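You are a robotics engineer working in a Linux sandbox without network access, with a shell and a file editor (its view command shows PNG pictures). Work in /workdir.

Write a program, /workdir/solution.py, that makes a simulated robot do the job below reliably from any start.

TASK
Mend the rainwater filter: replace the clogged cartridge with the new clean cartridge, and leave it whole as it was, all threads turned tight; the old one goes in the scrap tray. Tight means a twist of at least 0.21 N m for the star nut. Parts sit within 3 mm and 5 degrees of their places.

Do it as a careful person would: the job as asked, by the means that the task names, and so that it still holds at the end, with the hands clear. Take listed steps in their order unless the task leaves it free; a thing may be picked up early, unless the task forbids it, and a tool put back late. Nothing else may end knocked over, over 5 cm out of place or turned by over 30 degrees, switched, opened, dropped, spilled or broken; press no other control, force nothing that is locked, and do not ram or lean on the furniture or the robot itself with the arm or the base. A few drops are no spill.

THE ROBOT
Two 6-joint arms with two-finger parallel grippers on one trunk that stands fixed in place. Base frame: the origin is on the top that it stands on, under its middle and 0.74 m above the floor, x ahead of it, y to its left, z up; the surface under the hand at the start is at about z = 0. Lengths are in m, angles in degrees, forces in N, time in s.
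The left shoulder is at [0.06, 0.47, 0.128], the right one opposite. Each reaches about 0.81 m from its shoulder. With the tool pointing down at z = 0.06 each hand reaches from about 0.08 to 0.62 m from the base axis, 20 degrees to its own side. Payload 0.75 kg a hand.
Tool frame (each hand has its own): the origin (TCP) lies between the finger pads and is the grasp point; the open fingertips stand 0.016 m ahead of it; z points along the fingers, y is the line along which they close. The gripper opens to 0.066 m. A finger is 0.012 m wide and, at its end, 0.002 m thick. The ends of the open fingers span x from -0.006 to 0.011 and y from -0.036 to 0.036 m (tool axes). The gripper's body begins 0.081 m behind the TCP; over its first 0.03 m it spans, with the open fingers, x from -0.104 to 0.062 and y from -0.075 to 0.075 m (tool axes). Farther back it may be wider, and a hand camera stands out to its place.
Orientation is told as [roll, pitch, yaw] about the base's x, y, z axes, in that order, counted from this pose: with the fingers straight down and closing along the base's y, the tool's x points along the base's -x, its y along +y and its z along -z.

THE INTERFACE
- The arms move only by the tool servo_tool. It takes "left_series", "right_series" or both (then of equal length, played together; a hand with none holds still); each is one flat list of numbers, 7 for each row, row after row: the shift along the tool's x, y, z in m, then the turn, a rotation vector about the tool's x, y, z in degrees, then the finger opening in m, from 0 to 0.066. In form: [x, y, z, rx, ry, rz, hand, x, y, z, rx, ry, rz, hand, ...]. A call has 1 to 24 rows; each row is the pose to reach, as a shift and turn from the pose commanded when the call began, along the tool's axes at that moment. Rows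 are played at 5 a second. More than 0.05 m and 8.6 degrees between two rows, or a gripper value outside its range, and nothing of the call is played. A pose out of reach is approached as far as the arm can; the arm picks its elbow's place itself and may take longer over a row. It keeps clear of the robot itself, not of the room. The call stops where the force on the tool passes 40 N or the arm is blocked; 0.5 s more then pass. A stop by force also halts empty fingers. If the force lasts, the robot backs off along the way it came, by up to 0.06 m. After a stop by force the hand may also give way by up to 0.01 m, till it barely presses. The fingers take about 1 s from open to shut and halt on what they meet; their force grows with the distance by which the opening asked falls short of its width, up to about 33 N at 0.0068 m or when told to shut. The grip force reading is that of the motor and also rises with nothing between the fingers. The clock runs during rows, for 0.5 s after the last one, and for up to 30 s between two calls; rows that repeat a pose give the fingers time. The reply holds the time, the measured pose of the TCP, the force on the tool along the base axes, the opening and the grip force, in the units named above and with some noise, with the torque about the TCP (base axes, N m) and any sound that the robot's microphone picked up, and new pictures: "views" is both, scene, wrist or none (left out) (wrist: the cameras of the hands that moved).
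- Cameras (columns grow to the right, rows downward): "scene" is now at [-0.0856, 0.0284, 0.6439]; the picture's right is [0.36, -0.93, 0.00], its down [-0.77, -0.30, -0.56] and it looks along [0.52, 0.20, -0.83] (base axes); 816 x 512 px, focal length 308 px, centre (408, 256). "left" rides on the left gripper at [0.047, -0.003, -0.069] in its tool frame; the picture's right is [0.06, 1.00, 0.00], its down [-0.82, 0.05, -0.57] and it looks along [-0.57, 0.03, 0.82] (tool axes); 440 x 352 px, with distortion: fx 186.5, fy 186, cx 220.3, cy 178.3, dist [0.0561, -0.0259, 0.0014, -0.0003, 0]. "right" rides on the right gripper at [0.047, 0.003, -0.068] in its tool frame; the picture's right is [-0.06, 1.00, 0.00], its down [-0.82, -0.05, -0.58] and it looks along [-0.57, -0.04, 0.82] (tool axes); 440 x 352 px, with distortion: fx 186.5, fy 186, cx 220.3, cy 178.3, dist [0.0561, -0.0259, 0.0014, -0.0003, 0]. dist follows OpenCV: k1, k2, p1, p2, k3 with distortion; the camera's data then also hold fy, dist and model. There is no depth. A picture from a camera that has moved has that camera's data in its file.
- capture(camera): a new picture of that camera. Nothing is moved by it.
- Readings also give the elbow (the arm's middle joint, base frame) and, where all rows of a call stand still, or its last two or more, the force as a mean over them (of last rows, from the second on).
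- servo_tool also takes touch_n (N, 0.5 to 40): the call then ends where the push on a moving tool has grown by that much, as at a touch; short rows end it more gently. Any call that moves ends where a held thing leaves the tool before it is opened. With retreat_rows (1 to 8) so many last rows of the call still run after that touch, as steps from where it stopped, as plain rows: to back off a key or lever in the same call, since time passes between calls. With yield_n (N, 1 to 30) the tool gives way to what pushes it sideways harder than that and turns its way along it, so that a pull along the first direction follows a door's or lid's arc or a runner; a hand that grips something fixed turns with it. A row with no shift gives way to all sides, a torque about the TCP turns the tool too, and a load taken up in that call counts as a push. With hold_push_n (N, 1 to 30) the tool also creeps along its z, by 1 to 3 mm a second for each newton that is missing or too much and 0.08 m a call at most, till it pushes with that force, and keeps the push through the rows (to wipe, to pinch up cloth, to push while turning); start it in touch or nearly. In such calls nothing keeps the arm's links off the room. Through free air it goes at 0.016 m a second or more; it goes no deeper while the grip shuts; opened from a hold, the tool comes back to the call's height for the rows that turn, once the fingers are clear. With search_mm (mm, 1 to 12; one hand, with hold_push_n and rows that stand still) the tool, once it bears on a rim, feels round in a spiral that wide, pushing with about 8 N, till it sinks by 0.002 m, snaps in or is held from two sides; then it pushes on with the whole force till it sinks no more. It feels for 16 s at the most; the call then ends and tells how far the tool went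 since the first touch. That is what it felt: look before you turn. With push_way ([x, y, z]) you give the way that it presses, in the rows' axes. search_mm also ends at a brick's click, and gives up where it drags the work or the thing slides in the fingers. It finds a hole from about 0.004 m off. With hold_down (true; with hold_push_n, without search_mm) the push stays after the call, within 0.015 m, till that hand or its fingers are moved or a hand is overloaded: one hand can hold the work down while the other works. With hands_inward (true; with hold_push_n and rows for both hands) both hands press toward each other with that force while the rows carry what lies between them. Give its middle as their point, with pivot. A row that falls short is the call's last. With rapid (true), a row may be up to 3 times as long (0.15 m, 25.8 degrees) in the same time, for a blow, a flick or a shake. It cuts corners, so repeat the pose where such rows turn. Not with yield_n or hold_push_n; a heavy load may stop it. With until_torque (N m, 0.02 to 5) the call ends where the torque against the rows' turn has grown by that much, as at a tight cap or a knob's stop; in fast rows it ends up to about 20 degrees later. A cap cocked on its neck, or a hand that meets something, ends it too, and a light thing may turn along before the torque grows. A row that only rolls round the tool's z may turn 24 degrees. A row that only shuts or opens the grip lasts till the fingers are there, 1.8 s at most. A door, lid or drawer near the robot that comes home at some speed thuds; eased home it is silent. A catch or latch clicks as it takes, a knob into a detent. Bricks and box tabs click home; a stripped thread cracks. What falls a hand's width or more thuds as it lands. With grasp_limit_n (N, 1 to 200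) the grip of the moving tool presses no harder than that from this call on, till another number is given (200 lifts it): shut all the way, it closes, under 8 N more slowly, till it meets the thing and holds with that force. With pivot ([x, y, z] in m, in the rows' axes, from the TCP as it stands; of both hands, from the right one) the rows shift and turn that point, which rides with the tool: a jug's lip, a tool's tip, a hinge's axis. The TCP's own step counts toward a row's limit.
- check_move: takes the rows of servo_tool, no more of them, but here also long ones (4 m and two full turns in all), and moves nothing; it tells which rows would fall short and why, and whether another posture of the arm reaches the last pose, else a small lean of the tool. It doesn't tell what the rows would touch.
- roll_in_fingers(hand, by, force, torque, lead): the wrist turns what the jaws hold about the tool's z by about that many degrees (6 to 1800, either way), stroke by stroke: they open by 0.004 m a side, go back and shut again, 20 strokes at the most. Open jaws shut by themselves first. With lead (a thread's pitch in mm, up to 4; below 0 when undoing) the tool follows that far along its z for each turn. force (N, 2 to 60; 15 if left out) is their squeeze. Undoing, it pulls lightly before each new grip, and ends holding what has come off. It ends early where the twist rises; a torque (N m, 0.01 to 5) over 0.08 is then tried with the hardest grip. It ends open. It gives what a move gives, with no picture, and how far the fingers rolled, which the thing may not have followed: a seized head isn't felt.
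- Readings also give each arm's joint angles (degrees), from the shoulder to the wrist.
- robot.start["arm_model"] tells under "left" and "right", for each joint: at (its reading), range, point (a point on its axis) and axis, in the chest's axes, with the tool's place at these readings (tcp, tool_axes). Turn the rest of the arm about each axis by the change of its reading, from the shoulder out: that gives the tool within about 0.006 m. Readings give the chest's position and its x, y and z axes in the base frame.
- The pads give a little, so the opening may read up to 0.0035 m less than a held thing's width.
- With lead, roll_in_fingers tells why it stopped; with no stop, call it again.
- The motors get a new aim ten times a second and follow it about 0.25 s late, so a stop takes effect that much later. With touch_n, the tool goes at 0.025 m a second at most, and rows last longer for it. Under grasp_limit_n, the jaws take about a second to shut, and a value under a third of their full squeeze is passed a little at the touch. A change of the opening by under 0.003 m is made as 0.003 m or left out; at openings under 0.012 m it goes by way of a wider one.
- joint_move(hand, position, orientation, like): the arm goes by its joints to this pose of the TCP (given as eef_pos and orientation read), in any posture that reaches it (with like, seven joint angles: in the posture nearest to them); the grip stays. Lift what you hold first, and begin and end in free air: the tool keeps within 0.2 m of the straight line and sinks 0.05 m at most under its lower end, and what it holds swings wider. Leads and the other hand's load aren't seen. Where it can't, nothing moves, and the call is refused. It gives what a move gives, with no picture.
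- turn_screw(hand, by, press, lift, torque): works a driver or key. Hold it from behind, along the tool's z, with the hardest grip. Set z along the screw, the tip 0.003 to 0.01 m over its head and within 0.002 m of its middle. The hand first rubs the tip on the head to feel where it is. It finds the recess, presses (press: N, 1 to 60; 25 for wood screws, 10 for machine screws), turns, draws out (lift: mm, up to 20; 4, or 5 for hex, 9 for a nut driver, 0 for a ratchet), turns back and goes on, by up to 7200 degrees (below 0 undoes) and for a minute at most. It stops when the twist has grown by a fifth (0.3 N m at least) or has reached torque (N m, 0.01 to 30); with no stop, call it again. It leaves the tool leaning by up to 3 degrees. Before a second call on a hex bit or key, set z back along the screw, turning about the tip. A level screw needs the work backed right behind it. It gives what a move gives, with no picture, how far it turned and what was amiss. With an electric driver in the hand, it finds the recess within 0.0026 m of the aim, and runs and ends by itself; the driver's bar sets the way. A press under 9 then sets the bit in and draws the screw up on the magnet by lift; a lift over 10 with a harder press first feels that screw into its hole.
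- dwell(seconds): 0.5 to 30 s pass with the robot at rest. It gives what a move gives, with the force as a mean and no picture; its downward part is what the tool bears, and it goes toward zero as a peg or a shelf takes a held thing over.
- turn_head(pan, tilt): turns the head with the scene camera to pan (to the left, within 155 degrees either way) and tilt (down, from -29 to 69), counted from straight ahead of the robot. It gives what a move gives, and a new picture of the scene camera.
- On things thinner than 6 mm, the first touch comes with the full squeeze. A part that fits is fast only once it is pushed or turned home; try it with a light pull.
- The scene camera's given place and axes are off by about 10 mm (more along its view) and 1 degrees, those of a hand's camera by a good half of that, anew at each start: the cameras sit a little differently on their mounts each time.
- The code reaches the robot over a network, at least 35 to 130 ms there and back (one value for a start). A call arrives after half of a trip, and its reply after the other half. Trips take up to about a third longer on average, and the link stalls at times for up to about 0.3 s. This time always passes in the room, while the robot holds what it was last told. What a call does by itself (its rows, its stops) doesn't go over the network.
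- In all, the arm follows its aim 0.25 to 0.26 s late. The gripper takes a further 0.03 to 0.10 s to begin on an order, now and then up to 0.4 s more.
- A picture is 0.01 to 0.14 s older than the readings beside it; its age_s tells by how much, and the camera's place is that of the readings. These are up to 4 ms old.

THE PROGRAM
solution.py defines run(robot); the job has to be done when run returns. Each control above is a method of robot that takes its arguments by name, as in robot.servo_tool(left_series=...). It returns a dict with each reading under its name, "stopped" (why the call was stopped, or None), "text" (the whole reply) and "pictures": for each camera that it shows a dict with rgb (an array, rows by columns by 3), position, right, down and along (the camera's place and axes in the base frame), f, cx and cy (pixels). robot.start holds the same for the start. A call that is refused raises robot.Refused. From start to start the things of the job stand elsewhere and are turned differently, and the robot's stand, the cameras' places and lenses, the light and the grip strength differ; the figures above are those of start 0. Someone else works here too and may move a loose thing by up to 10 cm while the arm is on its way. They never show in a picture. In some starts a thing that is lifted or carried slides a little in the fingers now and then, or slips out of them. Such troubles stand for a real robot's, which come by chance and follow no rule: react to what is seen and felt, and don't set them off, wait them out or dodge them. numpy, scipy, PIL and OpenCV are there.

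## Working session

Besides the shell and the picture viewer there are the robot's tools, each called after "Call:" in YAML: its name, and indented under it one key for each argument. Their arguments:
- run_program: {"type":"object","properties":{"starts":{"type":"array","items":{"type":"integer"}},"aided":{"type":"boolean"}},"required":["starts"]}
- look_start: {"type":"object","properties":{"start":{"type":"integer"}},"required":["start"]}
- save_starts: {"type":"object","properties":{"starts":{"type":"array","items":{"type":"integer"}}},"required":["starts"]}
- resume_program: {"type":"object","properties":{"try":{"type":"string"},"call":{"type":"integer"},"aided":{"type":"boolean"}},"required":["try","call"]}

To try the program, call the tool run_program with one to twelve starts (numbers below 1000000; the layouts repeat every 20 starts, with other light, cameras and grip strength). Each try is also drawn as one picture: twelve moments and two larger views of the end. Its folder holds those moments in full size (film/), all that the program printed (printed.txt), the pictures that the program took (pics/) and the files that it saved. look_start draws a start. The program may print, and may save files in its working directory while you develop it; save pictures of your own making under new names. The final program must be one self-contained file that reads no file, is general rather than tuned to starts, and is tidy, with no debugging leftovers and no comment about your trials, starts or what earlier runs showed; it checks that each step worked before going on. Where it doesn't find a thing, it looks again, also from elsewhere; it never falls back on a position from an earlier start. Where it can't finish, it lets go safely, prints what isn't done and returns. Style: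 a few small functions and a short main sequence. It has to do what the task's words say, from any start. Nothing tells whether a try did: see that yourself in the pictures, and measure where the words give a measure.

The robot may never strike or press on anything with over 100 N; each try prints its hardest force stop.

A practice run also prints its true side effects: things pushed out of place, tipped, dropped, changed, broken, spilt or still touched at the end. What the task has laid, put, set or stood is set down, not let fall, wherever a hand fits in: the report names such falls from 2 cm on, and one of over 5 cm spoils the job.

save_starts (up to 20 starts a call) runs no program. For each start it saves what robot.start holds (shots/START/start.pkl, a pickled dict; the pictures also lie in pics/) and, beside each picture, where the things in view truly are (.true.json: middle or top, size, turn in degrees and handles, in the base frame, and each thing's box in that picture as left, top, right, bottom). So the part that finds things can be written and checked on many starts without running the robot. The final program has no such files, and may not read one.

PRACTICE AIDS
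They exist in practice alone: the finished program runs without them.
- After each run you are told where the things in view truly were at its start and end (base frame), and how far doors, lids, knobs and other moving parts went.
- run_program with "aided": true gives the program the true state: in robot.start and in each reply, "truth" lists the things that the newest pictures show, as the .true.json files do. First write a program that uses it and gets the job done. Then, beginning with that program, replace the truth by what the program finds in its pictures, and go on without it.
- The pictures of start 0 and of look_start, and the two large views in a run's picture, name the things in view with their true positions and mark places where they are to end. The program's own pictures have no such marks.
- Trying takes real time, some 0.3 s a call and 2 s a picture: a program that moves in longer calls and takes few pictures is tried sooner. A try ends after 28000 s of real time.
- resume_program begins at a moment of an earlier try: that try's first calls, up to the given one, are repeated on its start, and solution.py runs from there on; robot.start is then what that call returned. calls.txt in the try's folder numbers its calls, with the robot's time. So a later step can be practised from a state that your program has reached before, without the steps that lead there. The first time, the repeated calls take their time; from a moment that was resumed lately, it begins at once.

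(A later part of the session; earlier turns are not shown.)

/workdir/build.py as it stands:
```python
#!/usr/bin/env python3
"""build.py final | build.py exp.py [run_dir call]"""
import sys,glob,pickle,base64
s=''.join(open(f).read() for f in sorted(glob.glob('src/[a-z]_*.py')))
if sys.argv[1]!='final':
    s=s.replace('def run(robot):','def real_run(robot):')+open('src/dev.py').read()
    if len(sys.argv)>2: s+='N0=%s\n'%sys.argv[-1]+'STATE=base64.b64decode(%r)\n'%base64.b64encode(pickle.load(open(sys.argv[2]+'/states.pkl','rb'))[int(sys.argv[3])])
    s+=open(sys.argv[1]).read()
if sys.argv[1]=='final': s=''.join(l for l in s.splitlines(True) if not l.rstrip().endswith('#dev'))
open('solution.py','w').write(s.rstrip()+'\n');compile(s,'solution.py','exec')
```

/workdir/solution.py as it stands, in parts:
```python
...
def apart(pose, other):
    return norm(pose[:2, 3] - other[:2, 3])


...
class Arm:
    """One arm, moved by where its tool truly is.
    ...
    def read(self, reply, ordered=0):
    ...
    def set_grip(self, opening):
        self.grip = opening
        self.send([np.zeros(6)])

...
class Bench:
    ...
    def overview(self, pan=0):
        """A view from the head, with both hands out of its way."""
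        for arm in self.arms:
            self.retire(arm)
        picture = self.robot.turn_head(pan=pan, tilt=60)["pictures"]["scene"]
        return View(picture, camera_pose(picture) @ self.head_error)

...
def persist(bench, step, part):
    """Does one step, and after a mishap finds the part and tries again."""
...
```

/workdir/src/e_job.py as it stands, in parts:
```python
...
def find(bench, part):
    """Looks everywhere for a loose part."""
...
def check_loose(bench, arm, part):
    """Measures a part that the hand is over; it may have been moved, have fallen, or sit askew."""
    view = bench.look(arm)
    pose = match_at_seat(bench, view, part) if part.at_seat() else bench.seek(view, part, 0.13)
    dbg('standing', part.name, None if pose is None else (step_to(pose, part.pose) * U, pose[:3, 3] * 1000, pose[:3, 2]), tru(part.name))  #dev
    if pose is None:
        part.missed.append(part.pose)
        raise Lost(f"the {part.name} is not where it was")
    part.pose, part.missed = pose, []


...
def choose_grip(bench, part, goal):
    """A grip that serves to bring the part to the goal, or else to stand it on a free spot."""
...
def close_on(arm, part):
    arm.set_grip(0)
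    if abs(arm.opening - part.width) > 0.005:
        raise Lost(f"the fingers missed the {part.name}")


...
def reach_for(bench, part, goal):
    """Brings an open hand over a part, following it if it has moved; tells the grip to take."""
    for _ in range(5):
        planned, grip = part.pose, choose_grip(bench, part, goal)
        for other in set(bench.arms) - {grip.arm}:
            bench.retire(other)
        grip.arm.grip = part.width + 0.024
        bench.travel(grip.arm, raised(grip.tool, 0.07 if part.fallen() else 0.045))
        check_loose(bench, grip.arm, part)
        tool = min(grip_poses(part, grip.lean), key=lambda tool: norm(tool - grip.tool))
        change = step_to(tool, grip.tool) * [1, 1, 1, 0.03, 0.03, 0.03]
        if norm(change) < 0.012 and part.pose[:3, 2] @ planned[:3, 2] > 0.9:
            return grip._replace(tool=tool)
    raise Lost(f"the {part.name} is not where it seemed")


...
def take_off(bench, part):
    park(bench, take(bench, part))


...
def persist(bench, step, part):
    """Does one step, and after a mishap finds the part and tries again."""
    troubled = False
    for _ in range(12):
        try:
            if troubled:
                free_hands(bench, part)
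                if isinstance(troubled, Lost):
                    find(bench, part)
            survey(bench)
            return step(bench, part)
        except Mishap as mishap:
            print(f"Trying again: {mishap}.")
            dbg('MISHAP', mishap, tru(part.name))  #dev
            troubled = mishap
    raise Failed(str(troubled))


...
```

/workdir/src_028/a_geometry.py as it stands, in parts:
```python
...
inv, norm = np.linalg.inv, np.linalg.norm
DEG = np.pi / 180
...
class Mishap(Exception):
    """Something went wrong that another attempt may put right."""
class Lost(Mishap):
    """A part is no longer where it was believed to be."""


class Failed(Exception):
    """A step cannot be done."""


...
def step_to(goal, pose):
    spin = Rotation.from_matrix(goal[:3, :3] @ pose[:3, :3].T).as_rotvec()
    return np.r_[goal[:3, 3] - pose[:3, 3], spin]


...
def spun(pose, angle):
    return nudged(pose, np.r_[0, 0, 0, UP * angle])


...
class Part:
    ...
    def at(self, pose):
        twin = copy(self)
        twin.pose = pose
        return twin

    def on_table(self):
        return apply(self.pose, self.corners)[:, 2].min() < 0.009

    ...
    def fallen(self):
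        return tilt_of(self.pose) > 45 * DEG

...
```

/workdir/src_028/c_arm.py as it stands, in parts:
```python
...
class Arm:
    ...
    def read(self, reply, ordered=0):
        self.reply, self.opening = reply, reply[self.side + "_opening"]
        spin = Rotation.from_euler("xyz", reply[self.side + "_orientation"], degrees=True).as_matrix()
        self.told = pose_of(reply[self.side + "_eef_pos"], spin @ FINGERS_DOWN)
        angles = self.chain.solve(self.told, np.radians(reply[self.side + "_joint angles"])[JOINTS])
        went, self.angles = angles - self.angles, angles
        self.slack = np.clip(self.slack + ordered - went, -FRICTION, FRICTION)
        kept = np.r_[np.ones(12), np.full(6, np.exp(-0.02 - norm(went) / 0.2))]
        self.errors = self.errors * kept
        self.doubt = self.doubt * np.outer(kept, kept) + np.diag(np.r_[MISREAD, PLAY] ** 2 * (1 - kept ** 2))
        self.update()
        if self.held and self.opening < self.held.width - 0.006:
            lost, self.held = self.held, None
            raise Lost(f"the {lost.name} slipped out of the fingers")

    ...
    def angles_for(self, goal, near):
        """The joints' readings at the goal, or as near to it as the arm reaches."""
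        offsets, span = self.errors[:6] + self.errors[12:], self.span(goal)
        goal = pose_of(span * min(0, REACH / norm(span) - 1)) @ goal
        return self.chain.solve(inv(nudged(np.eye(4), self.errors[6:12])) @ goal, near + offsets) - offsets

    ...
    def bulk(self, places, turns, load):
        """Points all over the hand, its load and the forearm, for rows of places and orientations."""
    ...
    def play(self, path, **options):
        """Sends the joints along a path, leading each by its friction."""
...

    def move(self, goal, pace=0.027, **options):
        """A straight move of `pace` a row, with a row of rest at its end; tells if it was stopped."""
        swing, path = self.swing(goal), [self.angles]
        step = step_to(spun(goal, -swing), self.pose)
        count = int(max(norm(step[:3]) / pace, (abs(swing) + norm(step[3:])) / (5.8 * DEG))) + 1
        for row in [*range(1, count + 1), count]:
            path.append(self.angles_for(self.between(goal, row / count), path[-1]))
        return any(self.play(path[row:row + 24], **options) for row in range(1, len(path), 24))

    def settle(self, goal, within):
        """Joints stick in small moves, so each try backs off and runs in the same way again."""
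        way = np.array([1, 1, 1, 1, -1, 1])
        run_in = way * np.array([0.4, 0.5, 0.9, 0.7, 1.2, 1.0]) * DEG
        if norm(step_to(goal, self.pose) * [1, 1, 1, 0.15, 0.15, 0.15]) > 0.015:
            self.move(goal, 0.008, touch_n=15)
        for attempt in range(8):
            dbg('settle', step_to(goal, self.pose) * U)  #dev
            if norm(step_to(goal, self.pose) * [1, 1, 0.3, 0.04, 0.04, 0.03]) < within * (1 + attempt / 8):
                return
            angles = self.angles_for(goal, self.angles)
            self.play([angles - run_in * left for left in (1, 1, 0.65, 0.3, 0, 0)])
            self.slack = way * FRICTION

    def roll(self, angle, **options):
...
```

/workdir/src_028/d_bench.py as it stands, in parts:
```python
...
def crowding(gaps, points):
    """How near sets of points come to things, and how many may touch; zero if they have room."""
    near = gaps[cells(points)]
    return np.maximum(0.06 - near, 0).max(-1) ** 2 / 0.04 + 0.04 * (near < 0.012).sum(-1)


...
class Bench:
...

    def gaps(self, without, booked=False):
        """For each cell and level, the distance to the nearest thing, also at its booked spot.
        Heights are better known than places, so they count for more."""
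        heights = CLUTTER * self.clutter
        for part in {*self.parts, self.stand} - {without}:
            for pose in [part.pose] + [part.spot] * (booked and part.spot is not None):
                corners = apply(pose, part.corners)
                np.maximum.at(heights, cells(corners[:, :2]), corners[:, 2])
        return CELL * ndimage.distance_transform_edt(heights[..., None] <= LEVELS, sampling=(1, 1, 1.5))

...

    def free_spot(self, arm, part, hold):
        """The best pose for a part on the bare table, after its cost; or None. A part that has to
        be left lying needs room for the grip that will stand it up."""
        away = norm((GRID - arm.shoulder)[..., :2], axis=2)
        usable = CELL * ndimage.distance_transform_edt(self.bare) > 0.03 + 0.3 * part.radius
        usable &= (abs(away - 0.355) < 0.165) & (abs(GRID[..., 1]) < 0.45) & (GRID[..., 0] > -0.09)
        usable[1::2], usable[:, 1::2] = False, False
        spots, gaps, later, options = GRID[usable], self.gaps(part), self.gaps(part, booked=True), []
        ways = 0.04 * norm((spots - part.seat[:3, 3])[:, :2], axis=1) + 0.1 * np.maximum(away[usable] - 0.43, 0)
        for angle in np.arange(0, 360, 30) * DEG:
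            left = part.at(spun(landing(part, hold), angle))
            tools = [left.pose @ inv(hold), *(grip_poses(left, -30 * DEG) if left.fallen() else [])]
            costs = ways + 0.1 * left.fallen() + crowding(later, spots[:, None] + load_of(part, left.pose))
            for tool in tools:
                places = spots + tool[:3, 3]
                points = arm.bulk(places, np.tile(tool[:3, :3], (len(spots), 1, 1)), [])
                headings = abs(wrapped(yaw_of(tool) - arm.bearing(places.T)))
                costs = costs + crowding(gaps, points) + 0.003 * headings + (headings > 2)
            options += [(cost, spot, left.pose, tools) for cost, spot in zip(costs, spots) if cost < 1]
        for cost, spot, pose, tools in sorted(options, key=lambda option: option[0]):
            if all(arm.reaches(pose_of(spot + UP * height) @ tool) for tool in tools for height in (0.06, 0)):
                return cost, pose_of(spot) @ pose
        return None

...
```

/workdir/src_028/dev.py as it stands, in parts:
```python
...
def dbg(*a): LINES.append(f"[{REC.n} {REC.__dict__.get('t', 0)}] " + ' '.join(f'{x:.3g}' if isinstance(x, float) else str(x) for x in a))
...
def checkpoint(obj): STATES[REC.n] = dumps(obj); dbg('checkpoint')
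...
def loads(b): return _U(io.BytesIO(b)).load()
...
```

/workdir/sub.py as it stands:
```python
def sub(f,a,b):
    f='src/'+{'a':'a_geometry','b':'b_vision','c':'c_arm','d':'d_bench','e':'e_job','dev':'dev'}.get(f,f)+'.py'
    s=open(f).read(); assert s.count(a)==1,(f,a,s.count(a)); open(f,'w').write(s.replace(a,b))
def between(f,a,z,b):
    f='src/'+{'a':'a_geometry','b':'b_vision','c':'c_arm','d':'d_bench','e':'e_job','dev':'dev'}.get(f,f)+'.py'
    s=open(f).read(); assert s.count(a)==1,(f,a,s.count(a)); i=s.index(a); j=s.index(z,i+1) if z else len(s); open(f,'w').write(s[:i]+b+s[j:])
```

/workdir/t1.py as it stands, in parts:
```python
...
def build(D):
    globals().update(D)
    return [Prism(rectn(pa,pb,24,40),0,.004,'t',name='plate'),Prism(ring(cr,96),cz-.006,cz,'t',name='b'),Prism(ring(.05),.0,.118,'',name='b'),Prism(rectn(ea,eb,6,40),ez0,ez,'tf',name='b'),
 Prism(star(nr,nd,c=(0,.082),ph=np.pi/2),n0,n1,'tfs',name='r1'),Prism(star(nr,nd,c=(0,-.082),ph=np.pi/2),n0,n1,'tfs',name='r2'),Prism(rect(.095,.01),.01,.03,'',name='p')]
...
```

```bash
cd /workdir && cat > ed30.py <<'E'
from sub import *
sub('a','''    """A part is no longer where it was believed to be."""
''','''    """A part is no longer where it was believed to be."""

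    def __init__(self, part, how):
        super().__init__(f"the {part.name} {how}")
        self.part = part
''')
sub('c','raise Lost(f"the {lost.name} slipped out of the fingers")','raise Lost(lost, "slipped out of the fingers")')
sub('e','raise Lost(f"the {part.name} is not where it was")','raise Lost(part, "is not where it was")')
sub('e','raise Lost(f"the fingers missed the {part.name}")','raise Lost(part, "is not between the fingers")')
sub('e','raise Lost(f"the {part.name} is not where it seemed")','raise Lost(part, "is not where it seemed")')
sub('e','''                if isinstance(troubled, Lost):
                    find(bench, part)''','''                if isinstance(troubled, Lost):
                    find(bench, troubled.part)''')
between('c','    def move(self, goal','    def settle(','''    def move(self, goal, pace=0.027, **options):
        """A straight move of `pace` a row, with a row of rest at its end; tells if it was stopped."""
        for _ in range(6):
            swing, path = self.swing(goal), [self.angles]
            step = step_to(spun(goal, -swing), self.pose)
            count = int(max(norm(step[:3]) / pace, (abs(swing) + norm(step[3:])) / (5.8 * DEG))) + 1
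            rows = min(count, 23)
            for row in [*range(1, rows + 1), rows]:
                path.append(self.angles_for(self.between(goal, row / count), path[-1]))
            stopped = self.play(path[1:], **options)
            if stopped or rows == count:
                return bool(stopped)
        return True

    def close_in(self, goal):
        """Feels its way to a pose nearby. The joints' friction can pass for a touch."""
        pushes = [20, 16]
        while norm(step_to(goal, self.pose) * [1, 1, 1, 0.1, 0.1, 0.1]) > 0.01:
            if not pushes:
                raise Mishap(f"something is in the way of the {self.side} hand")
            self.move(goal, 0.008, touch_n=pushes.pop())

''')
sub('c','''        if norm(step_to(goal, self.pose) * [1, 1, 1, 0.15, 0.15, 0.15]) > 0.015:
            self.move(goal, 0.008, touch_n=15)
''','''        self.close_in(goal)
''')
sub('d','    def gaps(self, without, booked=False):','    def gaps(self, *without, booked=False):')
sub('d','{*self.parts, self.stand} - {without}:','{*self.parts, self.stand} - {*without}:')
sub('d','''    def free_spot(self, arm, part, hold):
        """The best pose for a part on the bare table, after its cost; or None. A part that has to
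        be left lying needs room for the grip that will stand it up."""''','''    def in_the_way(self, arm, tool, part):
        """A standing loose part that the hand would touch in this grip on the table, or None."""
        hand = arm.bulk(tool[:3, 3], tool[:3, :3], [])
        others = [other for other in self.parts if other is not part and other.width and other.on_table()
                  and not other.fallen() and (part.fallen() or other.height > part.height)]
        crowded = crowding(self.gaps(part), hand)
        if crowded < 0.09 or not part.on_table():
            return None
        return next((other for other in others if crowding(self.gaps(part, other), hand) < crowded - 0.06), None)

    def free_spot(self, arm, part, hold):
        """The best pose for a part on the bare table, after its cost; or None. What lies, or has
        to be left lying, needs room for the grip that will stand it up."""''')
sub('d','''        for angle in np.arange(0, 360, 30) * DEG:
            left = part.at(''','''        for other in self.parts:
            if other is not part and other.fallen():
                ways += np.maximum(0.15 + part.radius - norm((spots - other.pose[:3, 3])[:, :2], axis=1), 0)
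        for angle in np.arange(0, 360, 30) * DEG:
            left = part.at(''')
sub('e','''        planned, grip = part.pose, choose_grip(bench, part, goal)
''','''        planned, grip = part.pose, choose_grip(bench, part, goal)
        blocker = bench.in_the_way(grip.arm, grip.tool, part)
        if blocker:
            take_off(bench, blocker)
            raise Mishap(f"the {blocker.name} had to be taken out of the way")
''')
E
python ed30.py && grep -n "gaps(" src/*.py && ls runs/028_start56 | head -20 && cat runs/028_start56/printed.txt && cat d.sh
```

```text
src/d_bench.py:142:    def gaps(self, *without, booked=False):
src/d_bench.py:155:        costs = crowding(self.gaps(part), arm.bulk(tools[:, :3, 3], tools[:, :3, :3], []))
src/d_bench.py:164:        crowded = crowding(self.gaps(part), hand)
src/d_bench.py:167:        return next((other for other in others if crowding(self.gaps(part, other), hand) < crowded - 0.06), None)
src/d_bench.py:176:        spots, gaps, later, options = GRID[usable], self.gaps(part), self.gaps(part, booked=True), []
src/d_bench.py:198:        gaps, along = self.gaps(arm.held), np.linspace(0, 1, 24)[:, None]
src/dev.py:25:    h = (b.gaps(None, True) == 0).sum(2) * CELL; im = np.dstack([h * 1500, b.bare * 90, b.clutter * 200]).clip(0, 255).astype(np.uint8)[::-1, ::-1]
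calls.txt
film
film.png
pics
printed.txt
solution.py
Trying again: the clean cartridge slipped out of the fingers.
Trying again: the fingers missed the clean cartridge.
Trying again: the clean cartridge had to be put within reach, upright.
Trying again: the cover is not where it was.
Trying again: the cover is not where it was.
Trying again: the left arm cannot make a move (row 1 steps farther than a row can; nothing moved).
Trying again: the cover is not where it was.
Stopped: the cover is out of reach. Not done: put in the cover; screw on the left nut; screw on the right nut; tighten the left nut; tighten the right nut; tighten the left nut; last look at the clogged cartridge
#!/bin/bash
# d.sh run_start from to [pattern to drop]
awk -v a=${2:-0} -v b=${3:-99999} '{n=substr($1,2)+0; if(n>=a&&n<=b)print}' runs/$1/dbg.txt | grep -v "${4:-look \|settle\|survey}" | sed 's/; the commanded pose.*//; s/array//g; s/  */ /g; s/\[ /[/g; s/ \]/]/g; s/stopped in row/row/; s/the force on the tool changed by as much as was asked/touch/; s/servo_tool//' | cut -c1-230
```

```bash
cd /workdir && sed -i 's/b.gaps(None, True)/b.gaps(booked=True)/' src/dev.py && cat slips.py && grep -h "slipped" runs/0{15,16,19,2[0-9]}_start*/printed.txt | sort | uniq -c; grep -l "slipped" runs/0{15,16,2[5-9]}_start*/printed.txt; for f in $(grep -l "slipped" runs/0{15,16,2[5-9]}_start*/dbg.txt); do echo $f; grep -A0 -B2 "MISHAP.*slipped" $f | cut -c1-170;  grep -A12 "MISHAP.*slipped" $f | grep found | cut -c1-170; done
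```

```text
"""slips.py run... : the truth of the part around each slip-out"""
import sys,re,pickle,glob
for d in sorted(sum((glob.glob(f'runs/{r}_start*') for r in sys.argv[1:]),[])):
    st,log=pickle.load(open(d+'/log.pkl','rb'))
    for l in open(d+'/dbg.txt'):
        m=re.match(r'\[(\d+) \S+\] MISHAP the (.*) slipped',l)
        if m:
            n=int(m[1]);name=m[2].replace('left ','').replace('right ','')
            print(d[5:],n,m[2])
            for k in (n-3,n-2,n-1,n+2):
                c,a,o=log[k];T=[(t['centre'],t.get('tilt')) for t in o.get('truth') or [] if name in t['name']]
                print('    ',k+1,c,T,[o.get(s+'_eef_pos') for s in('left','right') if s+'_series' in a])
      1 Trying again: the clean cartridge slipped out of the fingers.
      1 Trying again: the cover slipped out of the fingers.
      1 Trying again: the strainer slipped out of the fingers.
      5 the clogged cartridge slipped out of the fingers; trying again
      3 the cover slipped out of the fingers; trying again
      3 the strainer slipped out of the fingers; trying again
runs/015_start19/printed.txt
runs/016_start4/printed.txt
runs/016_start6/printed.txt
runs/025_start26/printed.txt
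runs/025_start28/printed.txt
runs/026_start34/printed.txt
runs/026_start43/printed.txt
runs/027_start48/printed.txt
runs/027_start54/printed.txt
runs/028_start55/printed.txt
runs/028_start56/printed.txt
runs/028_start62/printed.txt
runs/015_start19/dbg.txt
[261 451.9] hold clogged cartridge (array([-0.82,  1.6 ,  0.42, -2.  , -0.57,  0.12]), array([155.64, -70.75,  94.54,  -1.95,  -0.15,  -0.76])) [([0.169, -0.07, 0.053], -
[262 451.9]   > servo_tool ['stopped in row 12 (left hand): the held thing left the tool; the commanded pose is now the measured one']
[262 455.9] MISHAP the clogged cartridge slipped out of the fingers [([0.17, -0.07, 0.053], -95.0, 0)]
[269 486.4] found clogged cartridge [161.55 -74.21  79.76] [([0.17, -0.07, 0.053], -95.0, 0)]
runs/016_start4/dbg.txt
[260 460.6] travel left [265.97 -23.93 142.84] [170.  30.] [237.83 230.7  137.44] [143.7  143.7  143.28] 0
[261 460.6]   > servo_tool ['stopped in row 5 (left hand): the held thing left the tool; the commanded pose is now the measured one']
[261 463.5] MISHAP the clogged cartridge slipped out of the fingers [([0.167, 0.123, 0.028], 51.0, 89)]
runs/016_start6/dbg.txt
[200 358.6] hold cover (array([-0.25,  0.5 ,  0.1 ,  0.08,  0.05,  0.06]), array([163.94, -78.39, 143.55,  -0.05,   0.  ,   0.13])) [([0.17, -0.069, 0.095], -90.0, 0)]
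[201 358.6]   > servo_tool ['stopped in row 19 (right hand): the held thing left the tool; the commanded pose is now the measured one']
[201 363.5] MISHAP the cover slipped out of the fingers [([0.171, -0.07, 0.095], -90.0, 0)]
--
[218 396.8] travel right [165.89 -81.45 228.02] [  20. -180.] [  -0.18 -180.7   121.02] [251.31 251.31 121.02] 0
[220 398.6]   > servo_tool ['heard: thud', 'stopped in row 11 (right hand): the held thing left the tool; the commanded pose is now the measured one']
[220 401.6] MISHAP the cover slipped out of the fingers [([-0.07, -0.258, 0.051], 168.0, 2)]
[207 375.9] found cover [164.64 -78.73 143.14] [([0.171, -0.07, 0.095], -90.0, 0)]
[225 411.0] found cover [ -61.45 -256.61   97.05] [([-0.055, -0.247, 0.049], -163.0, 0)]
runs/025_start26/dbg.txt
[238 415.6] hold strainer (array([-0.01, -0.93,  0.69, -0.04, -0.03, -0.05]), array([167.4 , -50.29, 117.14]), np.float64(0.03446636394607254)) [([0.172, -0.07, 0.076], -
[239 415.6]   > servo_tool ['stopped in row 12 (left hand): the held thing left the tool; the commanded pose is now the measured one']
[239 419.2] MISHAP the strainer slipped out of the fingers [([0.169, -0.071, 0.076], -89.0, 0)]
[245 429.6] found strainer [163.43 -50.11 116.51] [-0.01  0.01  1.  ] [([0.169, -0.071, 0.076], -89.0, 0)]
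runs/025_start28/dbg.txt
[217 392.8] hold cover (array([ 0.59,  0.13, -0.03,  0.06, -0.2 , -0.32]), array([321.85, -64.3 , 143.23]), np.float64(0.15654130948594722)) [([0.32, -0.069, 0.095], -90.
[218 392.8]   > servo_tool ['stopped in row 11 (right hand): the held thing left the tool; the commanded pose is now the measured one']
[218 396.2] MISHAP the cover slipped out of the fingers [([0.32, -0.069, 0.095], -90.0, 0)]
--
[285 505.2] hold clogged cartridge (array([ 0.14, -0.02,  0.12,  0.2 ,  0.01, -0.18]), array([321.54, -66.04,  93.55]), np.float64(0.8943322119389197)) [([0.32, -0.071, 0
[286 505.2]   > servo_tool ['stopped in row 8 (left hand): the held thing left the tool; the commanded pose is now the measured one']
[286 508.2] MISHAP the clogged cartridge slipped out of the fingers [([0.32, -0.07, 0.053], -89.0, 0)]
[224 406.3] found cover [321.35 -64.7  143.28] [-0. -0.  1.] [([0.32, -0.069, 0.095], -90.0, 0)]
[292 519.3] found clogged cartridge [321.08 -65.09  92.92] [-0.01 -0.    1.  ] [([0.32, -0.07, 0.053], -89.0, 0)]
runs/026_start34/dbg.txt
[235 422.2] hold strainer (array([ 0.07,  0.12,  0.01, -0.01,  0.  ,  0.  ]), array([229.49, -64.65, 117.04]), np.float64(0.29695101181120537)) [([0.219, -0.07, 0.076], -
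[236 422.2]   > servo_tool ['stopped in row 13 (right hand): the held thing left the tool; the commanded pose is now the measured one']
[236 426.1] MISHAP the strainer slipped out of the fingers [([0.221, -0.068, 0.076], -92.0, 0)]
[241 435.1] found strainer [230.76 -63.25 116.96] [-0.   -0.01  1.  ] [([0.221, -0.068, 0.076], -92.0, 0)]
runs/026_start43/dbg.txt
[244 461.6] travel left [175.53 -73.61 190.06] [ 20. 150.] [-19.92 180.16 107.16] [237.31 237.31 107.16] 0
[245 461.6]   > servo_tool ['stopped in row 3 (left hand): the held thing left the tool; the commanded pose is now the measured one']
[245 464.3] MISHAP the strainer slipped out of the fingers [([0.169, -0.069, 0.08], -93.0, 14)]
runs/027_start48/dbg.txt
[266 466.0] hold clogged cartridge (array([-0.35,  0.62,  0.07,  0.03, -0.1 , -0.14]), array([335.15, -78.17,  93.21]), np.float64(0.4134260592548639)) [([0.319, -0.071, 
[267 466.0]   > servo_tool ['stopped in row 12 (left hand): the held thing left the tool; the commanded pose is now the measured one']
[267 470.0] MISHAP the clogged cartridge slipped out of the fingers [([0.319, -0.07, 0.053], -90.0, 0)]
[272 480.5] found clogged cartridge [335.46 -78.6   92.74] [-0.01  0.    1.  ] [([0.319, -0.07, 0.053], -90.0, 0)]
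runs/027_start54/dbg.txt
[262 467.6] travel left [223.84 -60.31 139.26] [290.   0.] [268.95 256.23 145.32] [151.44 151.44 151.42] 0
[265 470.5]   > servo_tool ['stopped in row 9 (left hand): the held thing left the tool; the commanded pose is now the measured one']
[265 473.3] MISHAP the clogged cartridge slipped out of the fingers [([0.321, 0.092, 0.028], -131.0, 90)]
[271 482.7] found clogged cartridge [355.37  71.22  26.56] [ 0.76 -0.64 -0.01] [([0.317, 0.087, 0.028], -131.0, 90)]
```

```bash
cd /workdir && cat rec.py; grep -h checkpoint runs/029_start56/dbg.txt runs/029_start60/dbg.txt | tr '\n' ' '; ls runs | tail -30 | tr '\n' ' '; python - <<'E'
import json,glob
for r in ('029_start56','029_start60'):
    import pickle
    st,log=pickle.load(open(f'runs/{r}/log.pkl','rb'))
    print(r,[(t['name'],t.get('centre')) for t in st['truth']])
E
```

```text
def fresh(b):
    for k,new in dict(cover=make_cover(),strainer=make_strainer(),old=make_cartridge("clogged cartridge"),new=make_cartridge("clean cartridge"),tray=make_tray(),base=make_base(),stand=make_stand()).items():
        o=getattr(b,k);new.pose,new.seat,new.spot,new.fixed=o.pose,o.seat,o.spot,o.fixed;setattr(b,k,new)
    for i,o in enumerate(b.nuts):
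        new=make_nut(o.name);new.pose,new.seat,new.spot,new.fixed=o.pose,o.seat,o.spot,o.fixed;b.nuts[i]=new
    return b
def restore(robot):
    b,n=loads(STATE);b=fresh(b);b.robot=robot
    for a in b.arms:
        a.robot=robot
        if a.side+'_opening' in robot.start: a.read(robot.start)
        else: a.read(robot.dwell(seconds=0.5))
    steps=[*((take_off, part) for part in (*b.nuts, b.cover, b.strainer)), (scrap, b.old),*((put_in, part) for part in (b.new, b.strainer, b.cover)),*((screw_on, nut) for nut in b.nuts)]
    return b,steps[-n:]
def experiment(robot):
    b,steps=restore(robot)
    for step,part in steps+[(tighten,n) for n in (*b.nuts,b.nuts[0])]+[(last_look_at,b.old)]:
        checkpoint((b,0));persist(b,step,part)
[39 61.4] checkpoint [119 217.3] checkpoint [197 364.7] checkpoint [222 405.4] checkpoint [248 446.0] checkpoint [277 490.0] checkpoint [303 527.9] checkpoint [329 566.5] checkpoint [364 622.5] checkpoint [521 905.5] checkpoint [606 1064.5] checkpoint [643 1113.9] checkpoint [670 1155.7] checkpoint [687 1184.4] checkpoint [39 60.7] checkpoint [111 202.7] checkpoint [194 356.9] checkpoint [216 390.2] checkpoint [239 425.5] checkpoint [263 462.6] checkpoint [296 505.9] checkpoint [324 547.9] checkpoint [359 602.5] checkpoint [443 768.8] checkpoint [526 920.1] checkpoint [566 975.5] checkpoint [591 1016.8] checkpoint [609 1046.0] checkpoint 026_start40 026_start41 026_start42 026_start43 027_start32 027_start44 027_start45 027_start46 027_start47 027_start48 027_start49 027_start50 027_start51 027_start52 027_start53 027_start54 028_start55 028_start56 028_start57 028_start58 028_start59 028_start60 028_start61 028_start62 028_start63 028_start64 028_start65 028_start66 029_start56 029_start60 029_start56 [('clean cartridge', [0.154, -0.25, 0.039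]), ('filter cover', [0.17, -0.02, 0.095]), ('star nut', [0.17, 0.062, 0.143]), ('star nut', [0.17, -0.102, 0.143]), ('scrap', None), ('leaflet', [0.394, -0.245, 0.133]), ('scrap tray', [0.112, 0.216, 0.018])]
029_start60 [('clean cartridge', [0.246, -0.156, 0.039]), ('filter cover', [0.27, 0.03, 0.095]), ('star nut', [0.27, 0.112, 0.143]), ('star nut', [0.27, -0.052, 0.143]), ('scrap', None), ('scrap tray', [0.344, 0.344, 0.018]), ('leaflet', [0.491, -0.23, 0.133])]
```

```bash
cd /workdir && cat > drop_core.py <<'E'
_move = Arm.move
def _dropping(self, goal, pace=0.027, **o):
    if self.held and self.held.name in DROPS:
        d = apart(goal, self.pose); left = DROPS[self.held.name]
        if d > 0.02 and d >= left:
            name = self.held.name; del DROPS[name]
            _move(self, self.between(goal, left / d), pace)
            dbg('INJECT', name, self.pose[:3, 3] * 1000)
            self.set_grip(self.held.width + 0.012); self.set_grip(0)
        elif d > 0.02: DROPS[self.held.name] = left - d
    return _move(self, goal, pace, **o)
Arm.move = _dropping
def restore(robot):
    b,n=loads(STATE);b.robot=robot
    for a in b.arms:
        a.robot=robot
        a.read(robot.start if a.side+'_opening' in robot.start else robot.dwell(seconds=0.5))
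    steps=[*((take_off, part) for part in (*b.nuts, b.cover, b.strainer)), (scrap, b.old),*((put_in, part) for part in (b.new, b.strainer, b.cover))]
    return b,steps[14-n:]
def experiment(robot):
    b,steps=restore(robot)
    for step,part in steps[:COUNT]:
        checkpoint((b,0));persist(b,step,part)
    b.overview(); print('reached the end of the trial')
E
cat > dr.sh <<'E'
#!/bin/bash
# dr.sh run key count "{'name':dist}"
(echo "DROPS=$4; COUNT=$3"; cat drop_core.py) > e_drop.py; ./build.py e_drop.py runs/$1 $2
E
chmod +x dr.sh; ./d.sh 029_start56 277 303 | grep travel; ./dr.sh 029_start56 277 2 "{'clean cartridge':0.10,'strainer':0.10}"
```

```text
[277 490.0] travel left [136.74 224.18 133.44] [178.42 327.18] [220.09 430.19 318.] [133.44 133.44 318.] 0
[280 495.8] travel right [218.16 -429.9 316.48] [200. -270.] [181.74 -243.59 124.06] [316.48 204.31 124.06] 0
[291 512.3] travel right [181.33 -244.49 101.12] [110. -60.] [194.76 -14.11 144.33] [173.67 173.67 144.33] 0
[303 527.9] travel right [195.2 -13.67 142.32] [200. -30.] [219.91 -429.81 318.] [142.32 204.14 318.] 0
```

Call:
resume_program:
  try: "029_start56"
  call: 277
  aided: true

```text
start 56: the program ran to its end; ended at 1242 s after 373 calls; force stops 0; side effects: none; picture: runs/030_start56/film.png
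truly, at the start (base frame, m): clean cartridge middle [0.154, -0.25, 0.039], turned 119.0 degrees; filter cover middle [0.17, -0.02, 0.095], turned -90.0 degrees; star nut middle [0.17, 0.062, 0.143], turned -90.0 degrees; star nut middle [0.17, -0.102, 0.143], turned -90.0 degrees; scrap top [0.112, 0.216, 0.004], turned -57.0 degrees; leaflet middle [0.394, -0.245, 0.133], turned -94.0 degrees; scrap tray middle [0.112, 0.216, 0.018], turned -57.0 degrees
truly, at the end (base frame, m): clean cartridge middle [0.17, -0.02, 0.053], turned 42.0 degrees; leaf strainer middle [0.415, 0.195, 0.04], turned -60.0 degrees; filter cover middle [-0.006, -0.184, 0.049], turned 0.0 degrees; star nut middle [0.279, 0.29, 0.019], turned 60.0 degrees; star nut middle [-0.085, -0.288, 0.019], turned 89.0 degrees; clogged cartridge middle [0.114, 0.22, 0.043], turned -43.0 degrees; scrap tray middle [0.112, 0.216, 0.018], turned -57.0 degrees; leaflet middle [0.394, -0.245, 0.133], turned -94.0 degrees
Trying again: the clean cartridge slipped out of the fingers.
Trying again: the clean cartridge had to be put within reach, upright.
Trying again: the clean cartridge had to be put within reach, upright.
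Trying again: the strainer slipped out of the fingers.
Trying again: the strainer is not where it was.
Trying again: the strainer is not where it was.
Trying again: the strainer is not where it was.
Trying again: the strainer is not where it seemed.
Trying again: the strainer is not where it was.
Trying again: the strainer is not where it was.
Trying again: the strainer is not where it seemed.
Trying again: the strainer is not where it was.
Trying again: the strainer is not where it was.
Trying again: the strainer is not where it was.
Trying again: the strainer is not where it was.
periment(REC)
         ~~~~~~~~~~^^^^^
  File "solution.py", line 1659, in experiment
    checkpoint((b,0));persist(b,step,part)
                      ~~~~~~~^^^^^^^^^^^^^
  File "solution.py", line 1552, in persist
    raise Failed(str(troubled))
<run_path>.Failed: the strainer is not where it was
```

```bash
cd /workdir && ./d.sh 030_start56 0 99999 "look \|settle\|survey\|grip \|travel\|lower\|merit" | cut -c1-260 | head -90; ls runs/030_start56/o*.jpg | tr '\n' ' ' | sed 's/runs.030_start56.//g'
```

```text
[277 0] checkpoint
[280 495.7] seek cover 0.783 0.175 [0.78 0.49 0.56 0.46 0.66 0.43 0.5 0.51 0.5 0.46 0.53 0.49 0.78 0.5 0.65 0.45 0.66 0.42 0.51 0.51 0.54 0.43 0.53 0.5]
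[280 495.7] seek strainer 1 0.633 [1.]
[280 495.7] seek clogged cartridge 0.948 0.164 [0.95]
[280 495.7] seek clean cartridge 0.916 0.288 [0.92]
[280 495.7] seek left nut 0.935 0.0897 [0.94]
[280 495.7] seek right nut 0.741 0.0513 [0.52 0.7 0.74 0.53 0.53 0.67 0.74 0.52]
[283 501.8] seek clean cartridge 0.884 0.146 [0.78 0.16 0.12 0.88]
[283 501.8] standing clean cartridge (([-0.07, 0.3 , 0.09, -0.02, -0.06, 0.81]), ([181.68, -243.29, 79.16]), ([0., 0., 1.])) [([0.154, -0.25, 0.039], 119.0, 0)]
[289 510.2] hold clean cartridge (([0.09, 0.1 , 0.36, 0.11, 0.07, 0.01]), ([182.12, -243.49, 79.38]), np.float64(0.19897354246734492)) [([0.155, -0.25, 0.039], 119.0, 0)]
[291 512.2] hold clean cartridge (([-0.03, 0.14, -0.57, 0. , 0.17, -0.07]), ([181.96, -243.47, 101.13]), np.float64(0.430000345988365)) [([0.154, -0.25, 0.061], 119.0, 0)]
[293 515.5] INJECT clean cartridge [146.96 -153.39 174.32]
[294 515.5] >  ['heard: thud']
[295 518.2] MISHAP the clean cartridge slipped out of the fingers [([0.189, -0.198, 0.028], 61.0, 90)]
[300 526.8] seek clean cartridge 0.725 0.0445 [0.4 0.73 0.37 0.36]
[300 526.8] found clean cartridge [203.73 -183.94 78.91] [-0. 0. 1.] [([0.189, -0.198, 0.028], 61.0, 90)]
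[301 528.0] seek cover 0.793 0.165 [0.78 0.48 0.6 0.45 0.59 0.43 0.52 0.49 0.52 0.49 0.51 0.46 0.79 0.49 0.61 0.46 0.6 0.43 0.52 0.49 0.51 0.47 0.51 0.46]
[301 528.0] seek strainer 1 0.637 [1.]
[301 528.0] seek clogged cartridge 0.938 0.176 [0.94]
[301 528.0] seek clean cartridge 0.74 0.097 [0.74 0.72 0.32 0.24]
[301 528.0] seek left nut 0.919 0.0901 [0.92]
[301 528.0] seek right nut 0.741 0.0537 [0.52 0.67 0.74 0.52 0.52 0.66 0.74 0.52]
[304 534.0] seek clean cartridge 0.937 89.4 [0.32 0.25 0.19 0.25 0.94]
[304 534.0] standing clean cartridge (([46.82, -26.46, -50.33, 29.13, 84.93, -16.37]), ([250.55, -210.4 , 28.58]), ([0.87, -0.49, 0.01])) [([0.189, -0.198, 0.028], 61.0, 90)]
[308 541.9] seek clean cartridge 0.967 90.1 [0.96 0.97]
[308 541.9] standing clean cartridge (([1.14, 0.6 , 0.21, 0.09, 0.75, 0.58]), ([251.68, -209.8 , 28.8]), ([0.88, -0.48, -0.])) [([0.189, -0.198, 0.028], 61.0, 90)]
[314 551.4] hold clean cartridge (([-1.78, 1.05, 0.47, -0.47, -0.84, -0.05]), ([249.71, -209.09, 29.27]), np.float64(89.10074381405234)) [([0.187, -0.197, 0.028], 61.0, 89)]
[316 553.1] hold clean cartridge (([-0.1 , 0.05, -0.04, -0.02, -0.03, -0.03]), ([249.25, -209.12, 50.68]), np.float64(88.99411448299558)) [([0.187, -0.197, 0.049], 61.0, 89)]
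[320 558.9] hold clean cartridge (([0.02, -0.04, 0.05, 0.01, 0.02, -0.15]), ([157.81, -299.48, 50.95]), np.float64(90.15159375984851)) [([0.095, -0.285, 0.049], 59.0, 90)]
[322 560.4] hold clean cartridge (([-0.03, -0.02, -0.02, -0.02, -0.02, -0.06]), ([159.55, -299.89, 39.73]), np.float64(90.06609874763456)) [([0.097, -0.286, 0.038], 59.0, 90)]
[323 560.4] >  ['row 7 (right hand): touch
[324 562.6] >  ['row 3 (right hand): touch
[325 563.8] >  ['row 3 (right hand): touch
[328 567.9] seek clean cartridge 0.982 89.4 [0.98 0.97]
[328 567.9] standing clean cartridge (([-0.28, 0.03, 1.63, -0.2 , -0.81, -0.07]), ([159.13, -301.3 , 29.33]), ([0.87, -0.5 , 0.01])) [([0.096, -0.287, 0.028], 60.0, 89)]
[328 567.9] MISHAP the clean cartridge had to be put within reach, upright [([0.096, -0.287, 0.028], 60.0, 89)]
[333 578.6] seek cover 0.793 0.159 [0.78 0.49 0.65 0.48 0.72 0.44 0.65 0.49 0.6 0.48 0.57 0.47 0.79 0.5 0.63 0.49 0.66 0.44 0.67 0.49 0.54 0.48 0.55 0.46]
[333 578.6] seek strainer 1 0.633 [1.]
[333 578.6] seek clogged cartridge 0.948 0.162 [0.95]
[333 578.6] seek left nut 0.919 0.0856 [0.92]
[333 578.6] seek right nut 0.807 0.103 [0.52 0.81 0.74 0.53 0.52 0.59 0.74 0.53]
[337 589.6] seek clean cartridge 0.904 89.7 [0.9 0.9]
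[337 589.6] standing clean cartridge (([-0.18, -0.67, -1.04, 0.48, 0.01, -0.07]), ([158.94, -301.98, 28.29]), ([0.87, -0.5 , 0.01])) [([0.096, -0.287, 0.028], 60.0, 89)]
[341 596.7] >  ["right hand out of reach, approached as far as the arm can: row 1 (row 1: the arm would meet the robot's body; "]
[343 599.1] hold clean cartridge (([-0.48, 0.33, 0.4 , 0.08, -0.19, 0.22]), ([159.23, -301.09, 28.58]), np.float64(89.41187829808844)) [([0.096, -0.287, 0.028], 61.0, 89)]
[345 600.9] hold clean cartridge (([-0. , 0.08, 0.01, 0.24, 0.01, 0.28]), ([158.85, -301.93, 50.19]), np.float64(89.35537312458295)) [([0.095, -0.288, 0.049], 61.0, 89)]
[350 608.9] hold clean cartridge (([0.11, -0.11, -0.62, -1.29, -0.83, -0.09]), ([220.78, -357.58, 103.72]), np.float64(1.347181302152298)) [([0.193, -0.366, 0.063], 74.0, 2)]
[352 610.3] hold clean cartridge (([-0.04, 0.09, -0.61, -0.89, -0.39, 0.07]), ([220.63, -360.48, 89.1]), np.float64(1.2320820709113924)) [([0.192, -0.368, 0.05], 74.0, 1)]
[353 610.3] >  ['row 6 (right hand): touch
[356 615.2] seek clean cartridge 0.92 0.778 [0.92]
[356 615.2] standing clean cartridge (([-0.09, -0.03, 0.1 , -0.59, -0.51, 3.75]), ([220.61, -360.39, 79.1]), ([-0.01, 0.01, 1.])) [([0.192, -0.368, 0.039], 74.0, 0)]
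[356 615.2] MISHAP the clean cartridge had to be put within reach, upright [([0.192, -0.368, 0.039], 74.0, 0)]
[362 627.0] seek cover 0.793 0.17 [0.78 0.49 0.56 0.47 0.6 0.42 0.51 0.51 0.48 0.46 0.54 0.48 0.79 0.49 0.54 0.48 0.59 0.43 0.52 0.51 0.49 0.46 0.52 0.47]
[362 627.0] seek strainer 1 0.631 [1.]
[362 627.0] seek clogged cartridge 0.948 0.179 [0.95]
[362 627.0] seek clean cartridge 0.931 0.477 [0.93]
[362 627.0] seek left nut 0.935 0.0909 [0.94]
[362 627.0] seek right nut 0.741 0.0516 [0.53 0.46 0.74 0.56 0.53 0.7 0.74 0.55]
[365 632.8] seek clean cartridge 0.795 1.25 [0.77 0.79 0.07 0.08]
[365 632.8] standing clean cartridge (([-0.19, -0.82, -0.28, 1.76, 0.17, 0.52]), ([220.42, -361.22, 78.81]), ([-0.01, -0.02, 1.])) [([0.192, -0.368, 0.039], 74.0, 0)]
[371 641.3] hold clean cartridge (([-0.01, 0.74, 1.13, -0.9 , -0.17, -0.01]), ([220.2 , -360.53, 79.67]), np.float64(0.5030345293914905)) [([0.192, -0.367, 0.039], 76.0, 0)]
[373 643.2] hold clean cartridge (([-0.09, 0.16, -0.12, -0.29, -0.08, -0.]), ([220.25, -360.04, 101.28]), np.float64(1.026480497069042)) [([0.192, -0.367, 0.061], 76.0, 1)]
[377 649.9] hold clean cartridge (([-0.24, -0.27, -0.11, 0.16, 0.02, -0.06]), ([196.5 , -12. , 141.99]), np.float64(0.24212125354143477)) [([0.171, -0.019, 0.102], 42.0, 1)]
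[380 652.6] hold clean cartridge (([-0.06, -0.05, 0.06, 0.09, -0.03, -0.05]), ([196.76, -14.25, 124.6]), np.float64(0.367553932947713)) [([0.172, -0.021, 0.085], 42.0, 1)]
[389 666.8] >  ['row 18 (right hand): touch
[390 670.9] hold clean cartridge (([-0.05, -0.2 , 0.85, 0.18, -0.1 , -0.01]), ([195.03, -13.46, 93.52]), np.float64(0.3370901602309583)) [([0.17, -0.02, 0.053], 42.0, 0)]
[393 674.2] standing clean cartridge (([-0.27, -0.66, 0.7 , 0.23, -0.39, 0.06]), ([194.99, -13.96, 93.7]), ([-0.01, -0. , 1.])) [([0.17, -0.02, 0.053], 42.0, 0)]
[393 674.2] checkpoint
[397 681.9] seek cover 0.793 0.179 [0.78 0.5 0.6 0.47 0.6 0.43 0.52 0.44 0.51 0.47 0.48 0.49 0.79 0.48 0.62 0.47 0.61 0.43 0.51 0.44 0.48 0.46 0.49 0.48]
[397 681.9] seek strainer 1 0.626 [1.]
[397 681.9] seek clogged cartridge 0.938 0.165 [0.94]
[397 681.9] seek left nut 0.919 0.0886 [0.92]
[397 681.9] seek right nut 0.772 0.0401 [0.52 0.58 0.74 0.52 0.52 0.77 0.74 0.44]
[401 688.6] seek strainer 0.906 0.319 [0.91]
[401 688.6] standing strainer (([0.15, -0.64, 0.3 , 0.06, -0.05, -1.17]), ([338.45, 181.44, 80.81]), ([0. , -0.01, 1.])) [([0.315, 0.174, 0.04], -60.0, 0)]
[406 695.6] hold strainer (([0.43, -0.24, 0.24, -0.13, -0.15, -0.]), ([338.45, 180.8 , 81.04]), np.float64(0.23168386040901662)) [([0.314, 0.173, 0.04], -59.0, 0)]
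[408 697.5] hold strainer (([0.03, 0.03, 0.04, 0.02, 0.01, 0.]), ([337.49, 182.56, 98.2]), np.float64(0.5975825299516488)) [([0.313, 0.175, 0.057], -59.0, 0)]
[410 701.2] INJECT strainer [278.98 97.96 234.27]
[411 701.2] >  ['heard: thud']
[412 704.4] MISHAP the strainer slipped out of the fingers [([0.414, 0.196, 0.04], -60.0, 178)]
[417 713.1] seek strainer 0.857 90.4 [0.07 0.45 0.17 0.48 0.86]
[417 713.1] found strainer [493.62 218.41 41.98] [0.97 0.23 -0.01] [([0.415, 0.195, 0.04], -60.0, 180)]
[418 714.5] seek cover 0.793 0.173 [0.78 0.51 0.55 0.46 0.67 0.44 0.51 0.48 0.54 0.48 0.49 0.49 0.79 0.53 0.6 0.47 0.67 0.43 0.49 0.5 0.52 0.48 0.52 0.45]
[418 714.5] seek clogged cartridge 0.948 0.162 [0.95]
[418 714.5] seek left nut 0.919 0.0944 [0.92]
[418 714.5] seek right nut 0.754 0.02 [0.52 0.5 0.74 0.55 0.53 0.75 0.74 0.55]
[422 725.0] seek strainer 0.81 89.2 [0.23 0.22 0.65 0.81 0.76 0.7 0.52 0.72 0.71 0.48 0.5 0.69 0.72 0.72]
[422 725.0] standing strainer (([-105.39, -4.92, 0.35, 1.68, 0.01, 155.82]), ([388.23, 213.49, 42.33]), ([-0.98, 0.19, 0.01])) [([0.415, 0.195, 0.04], -60.0, 180)]
[427 737.6] seek strainer 0.615 89.2 [0.26 0.14 0.56 0.62 0.36 0.53]
[427 737.6] standing strainer (([27.29, -82.01, -0.96, -0.04, -0.01, 166.9]), ([415.52, 131.48, 41.37]), ([0.91, -0.41, 0.01])) [([0.415, 0.195, 0.04], -60.0, 180)]
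o0283.jpg o0289.jpg o0291.jpg o0304.jpg o0308.jpg o0314.jpg o0316.jpg o0320.jpg o0322.jpg o0328.jpg o0337.jpg o0343.jpg o0345.jpg o0350.jpg o0352.jpg o0356.jpg o0365.jpg o0371.jpg o0373.jpg o0377.jpg o0380.jpg o0390.jpg o0393.jpg o0401.jpg o0406.jpg o0408.jpg o0422.jpg o0427.jpg o0432.jpg o0437.jpg o0442.jpg o0452.jpg o0457.jpg o0467.jpg o0472.jpg o0477.jpg o0482.jpg o0488.jpg o0499.jpg o0504.jpg o0509.jpg o0515.jpg o0520.jpg o0532.jpg o0537.jpg o0547.jpg o0553.jpg o0563.jpg o0568.jpg o0571.jpg o0575.jpg o0579.jpg o0590.jpg o0595.jpg o0605.jpg o0610.jpg o0620.jpg o0625.jpg o0636.jpg o0641.jpg o0645.jpg o0650.jpg 
```

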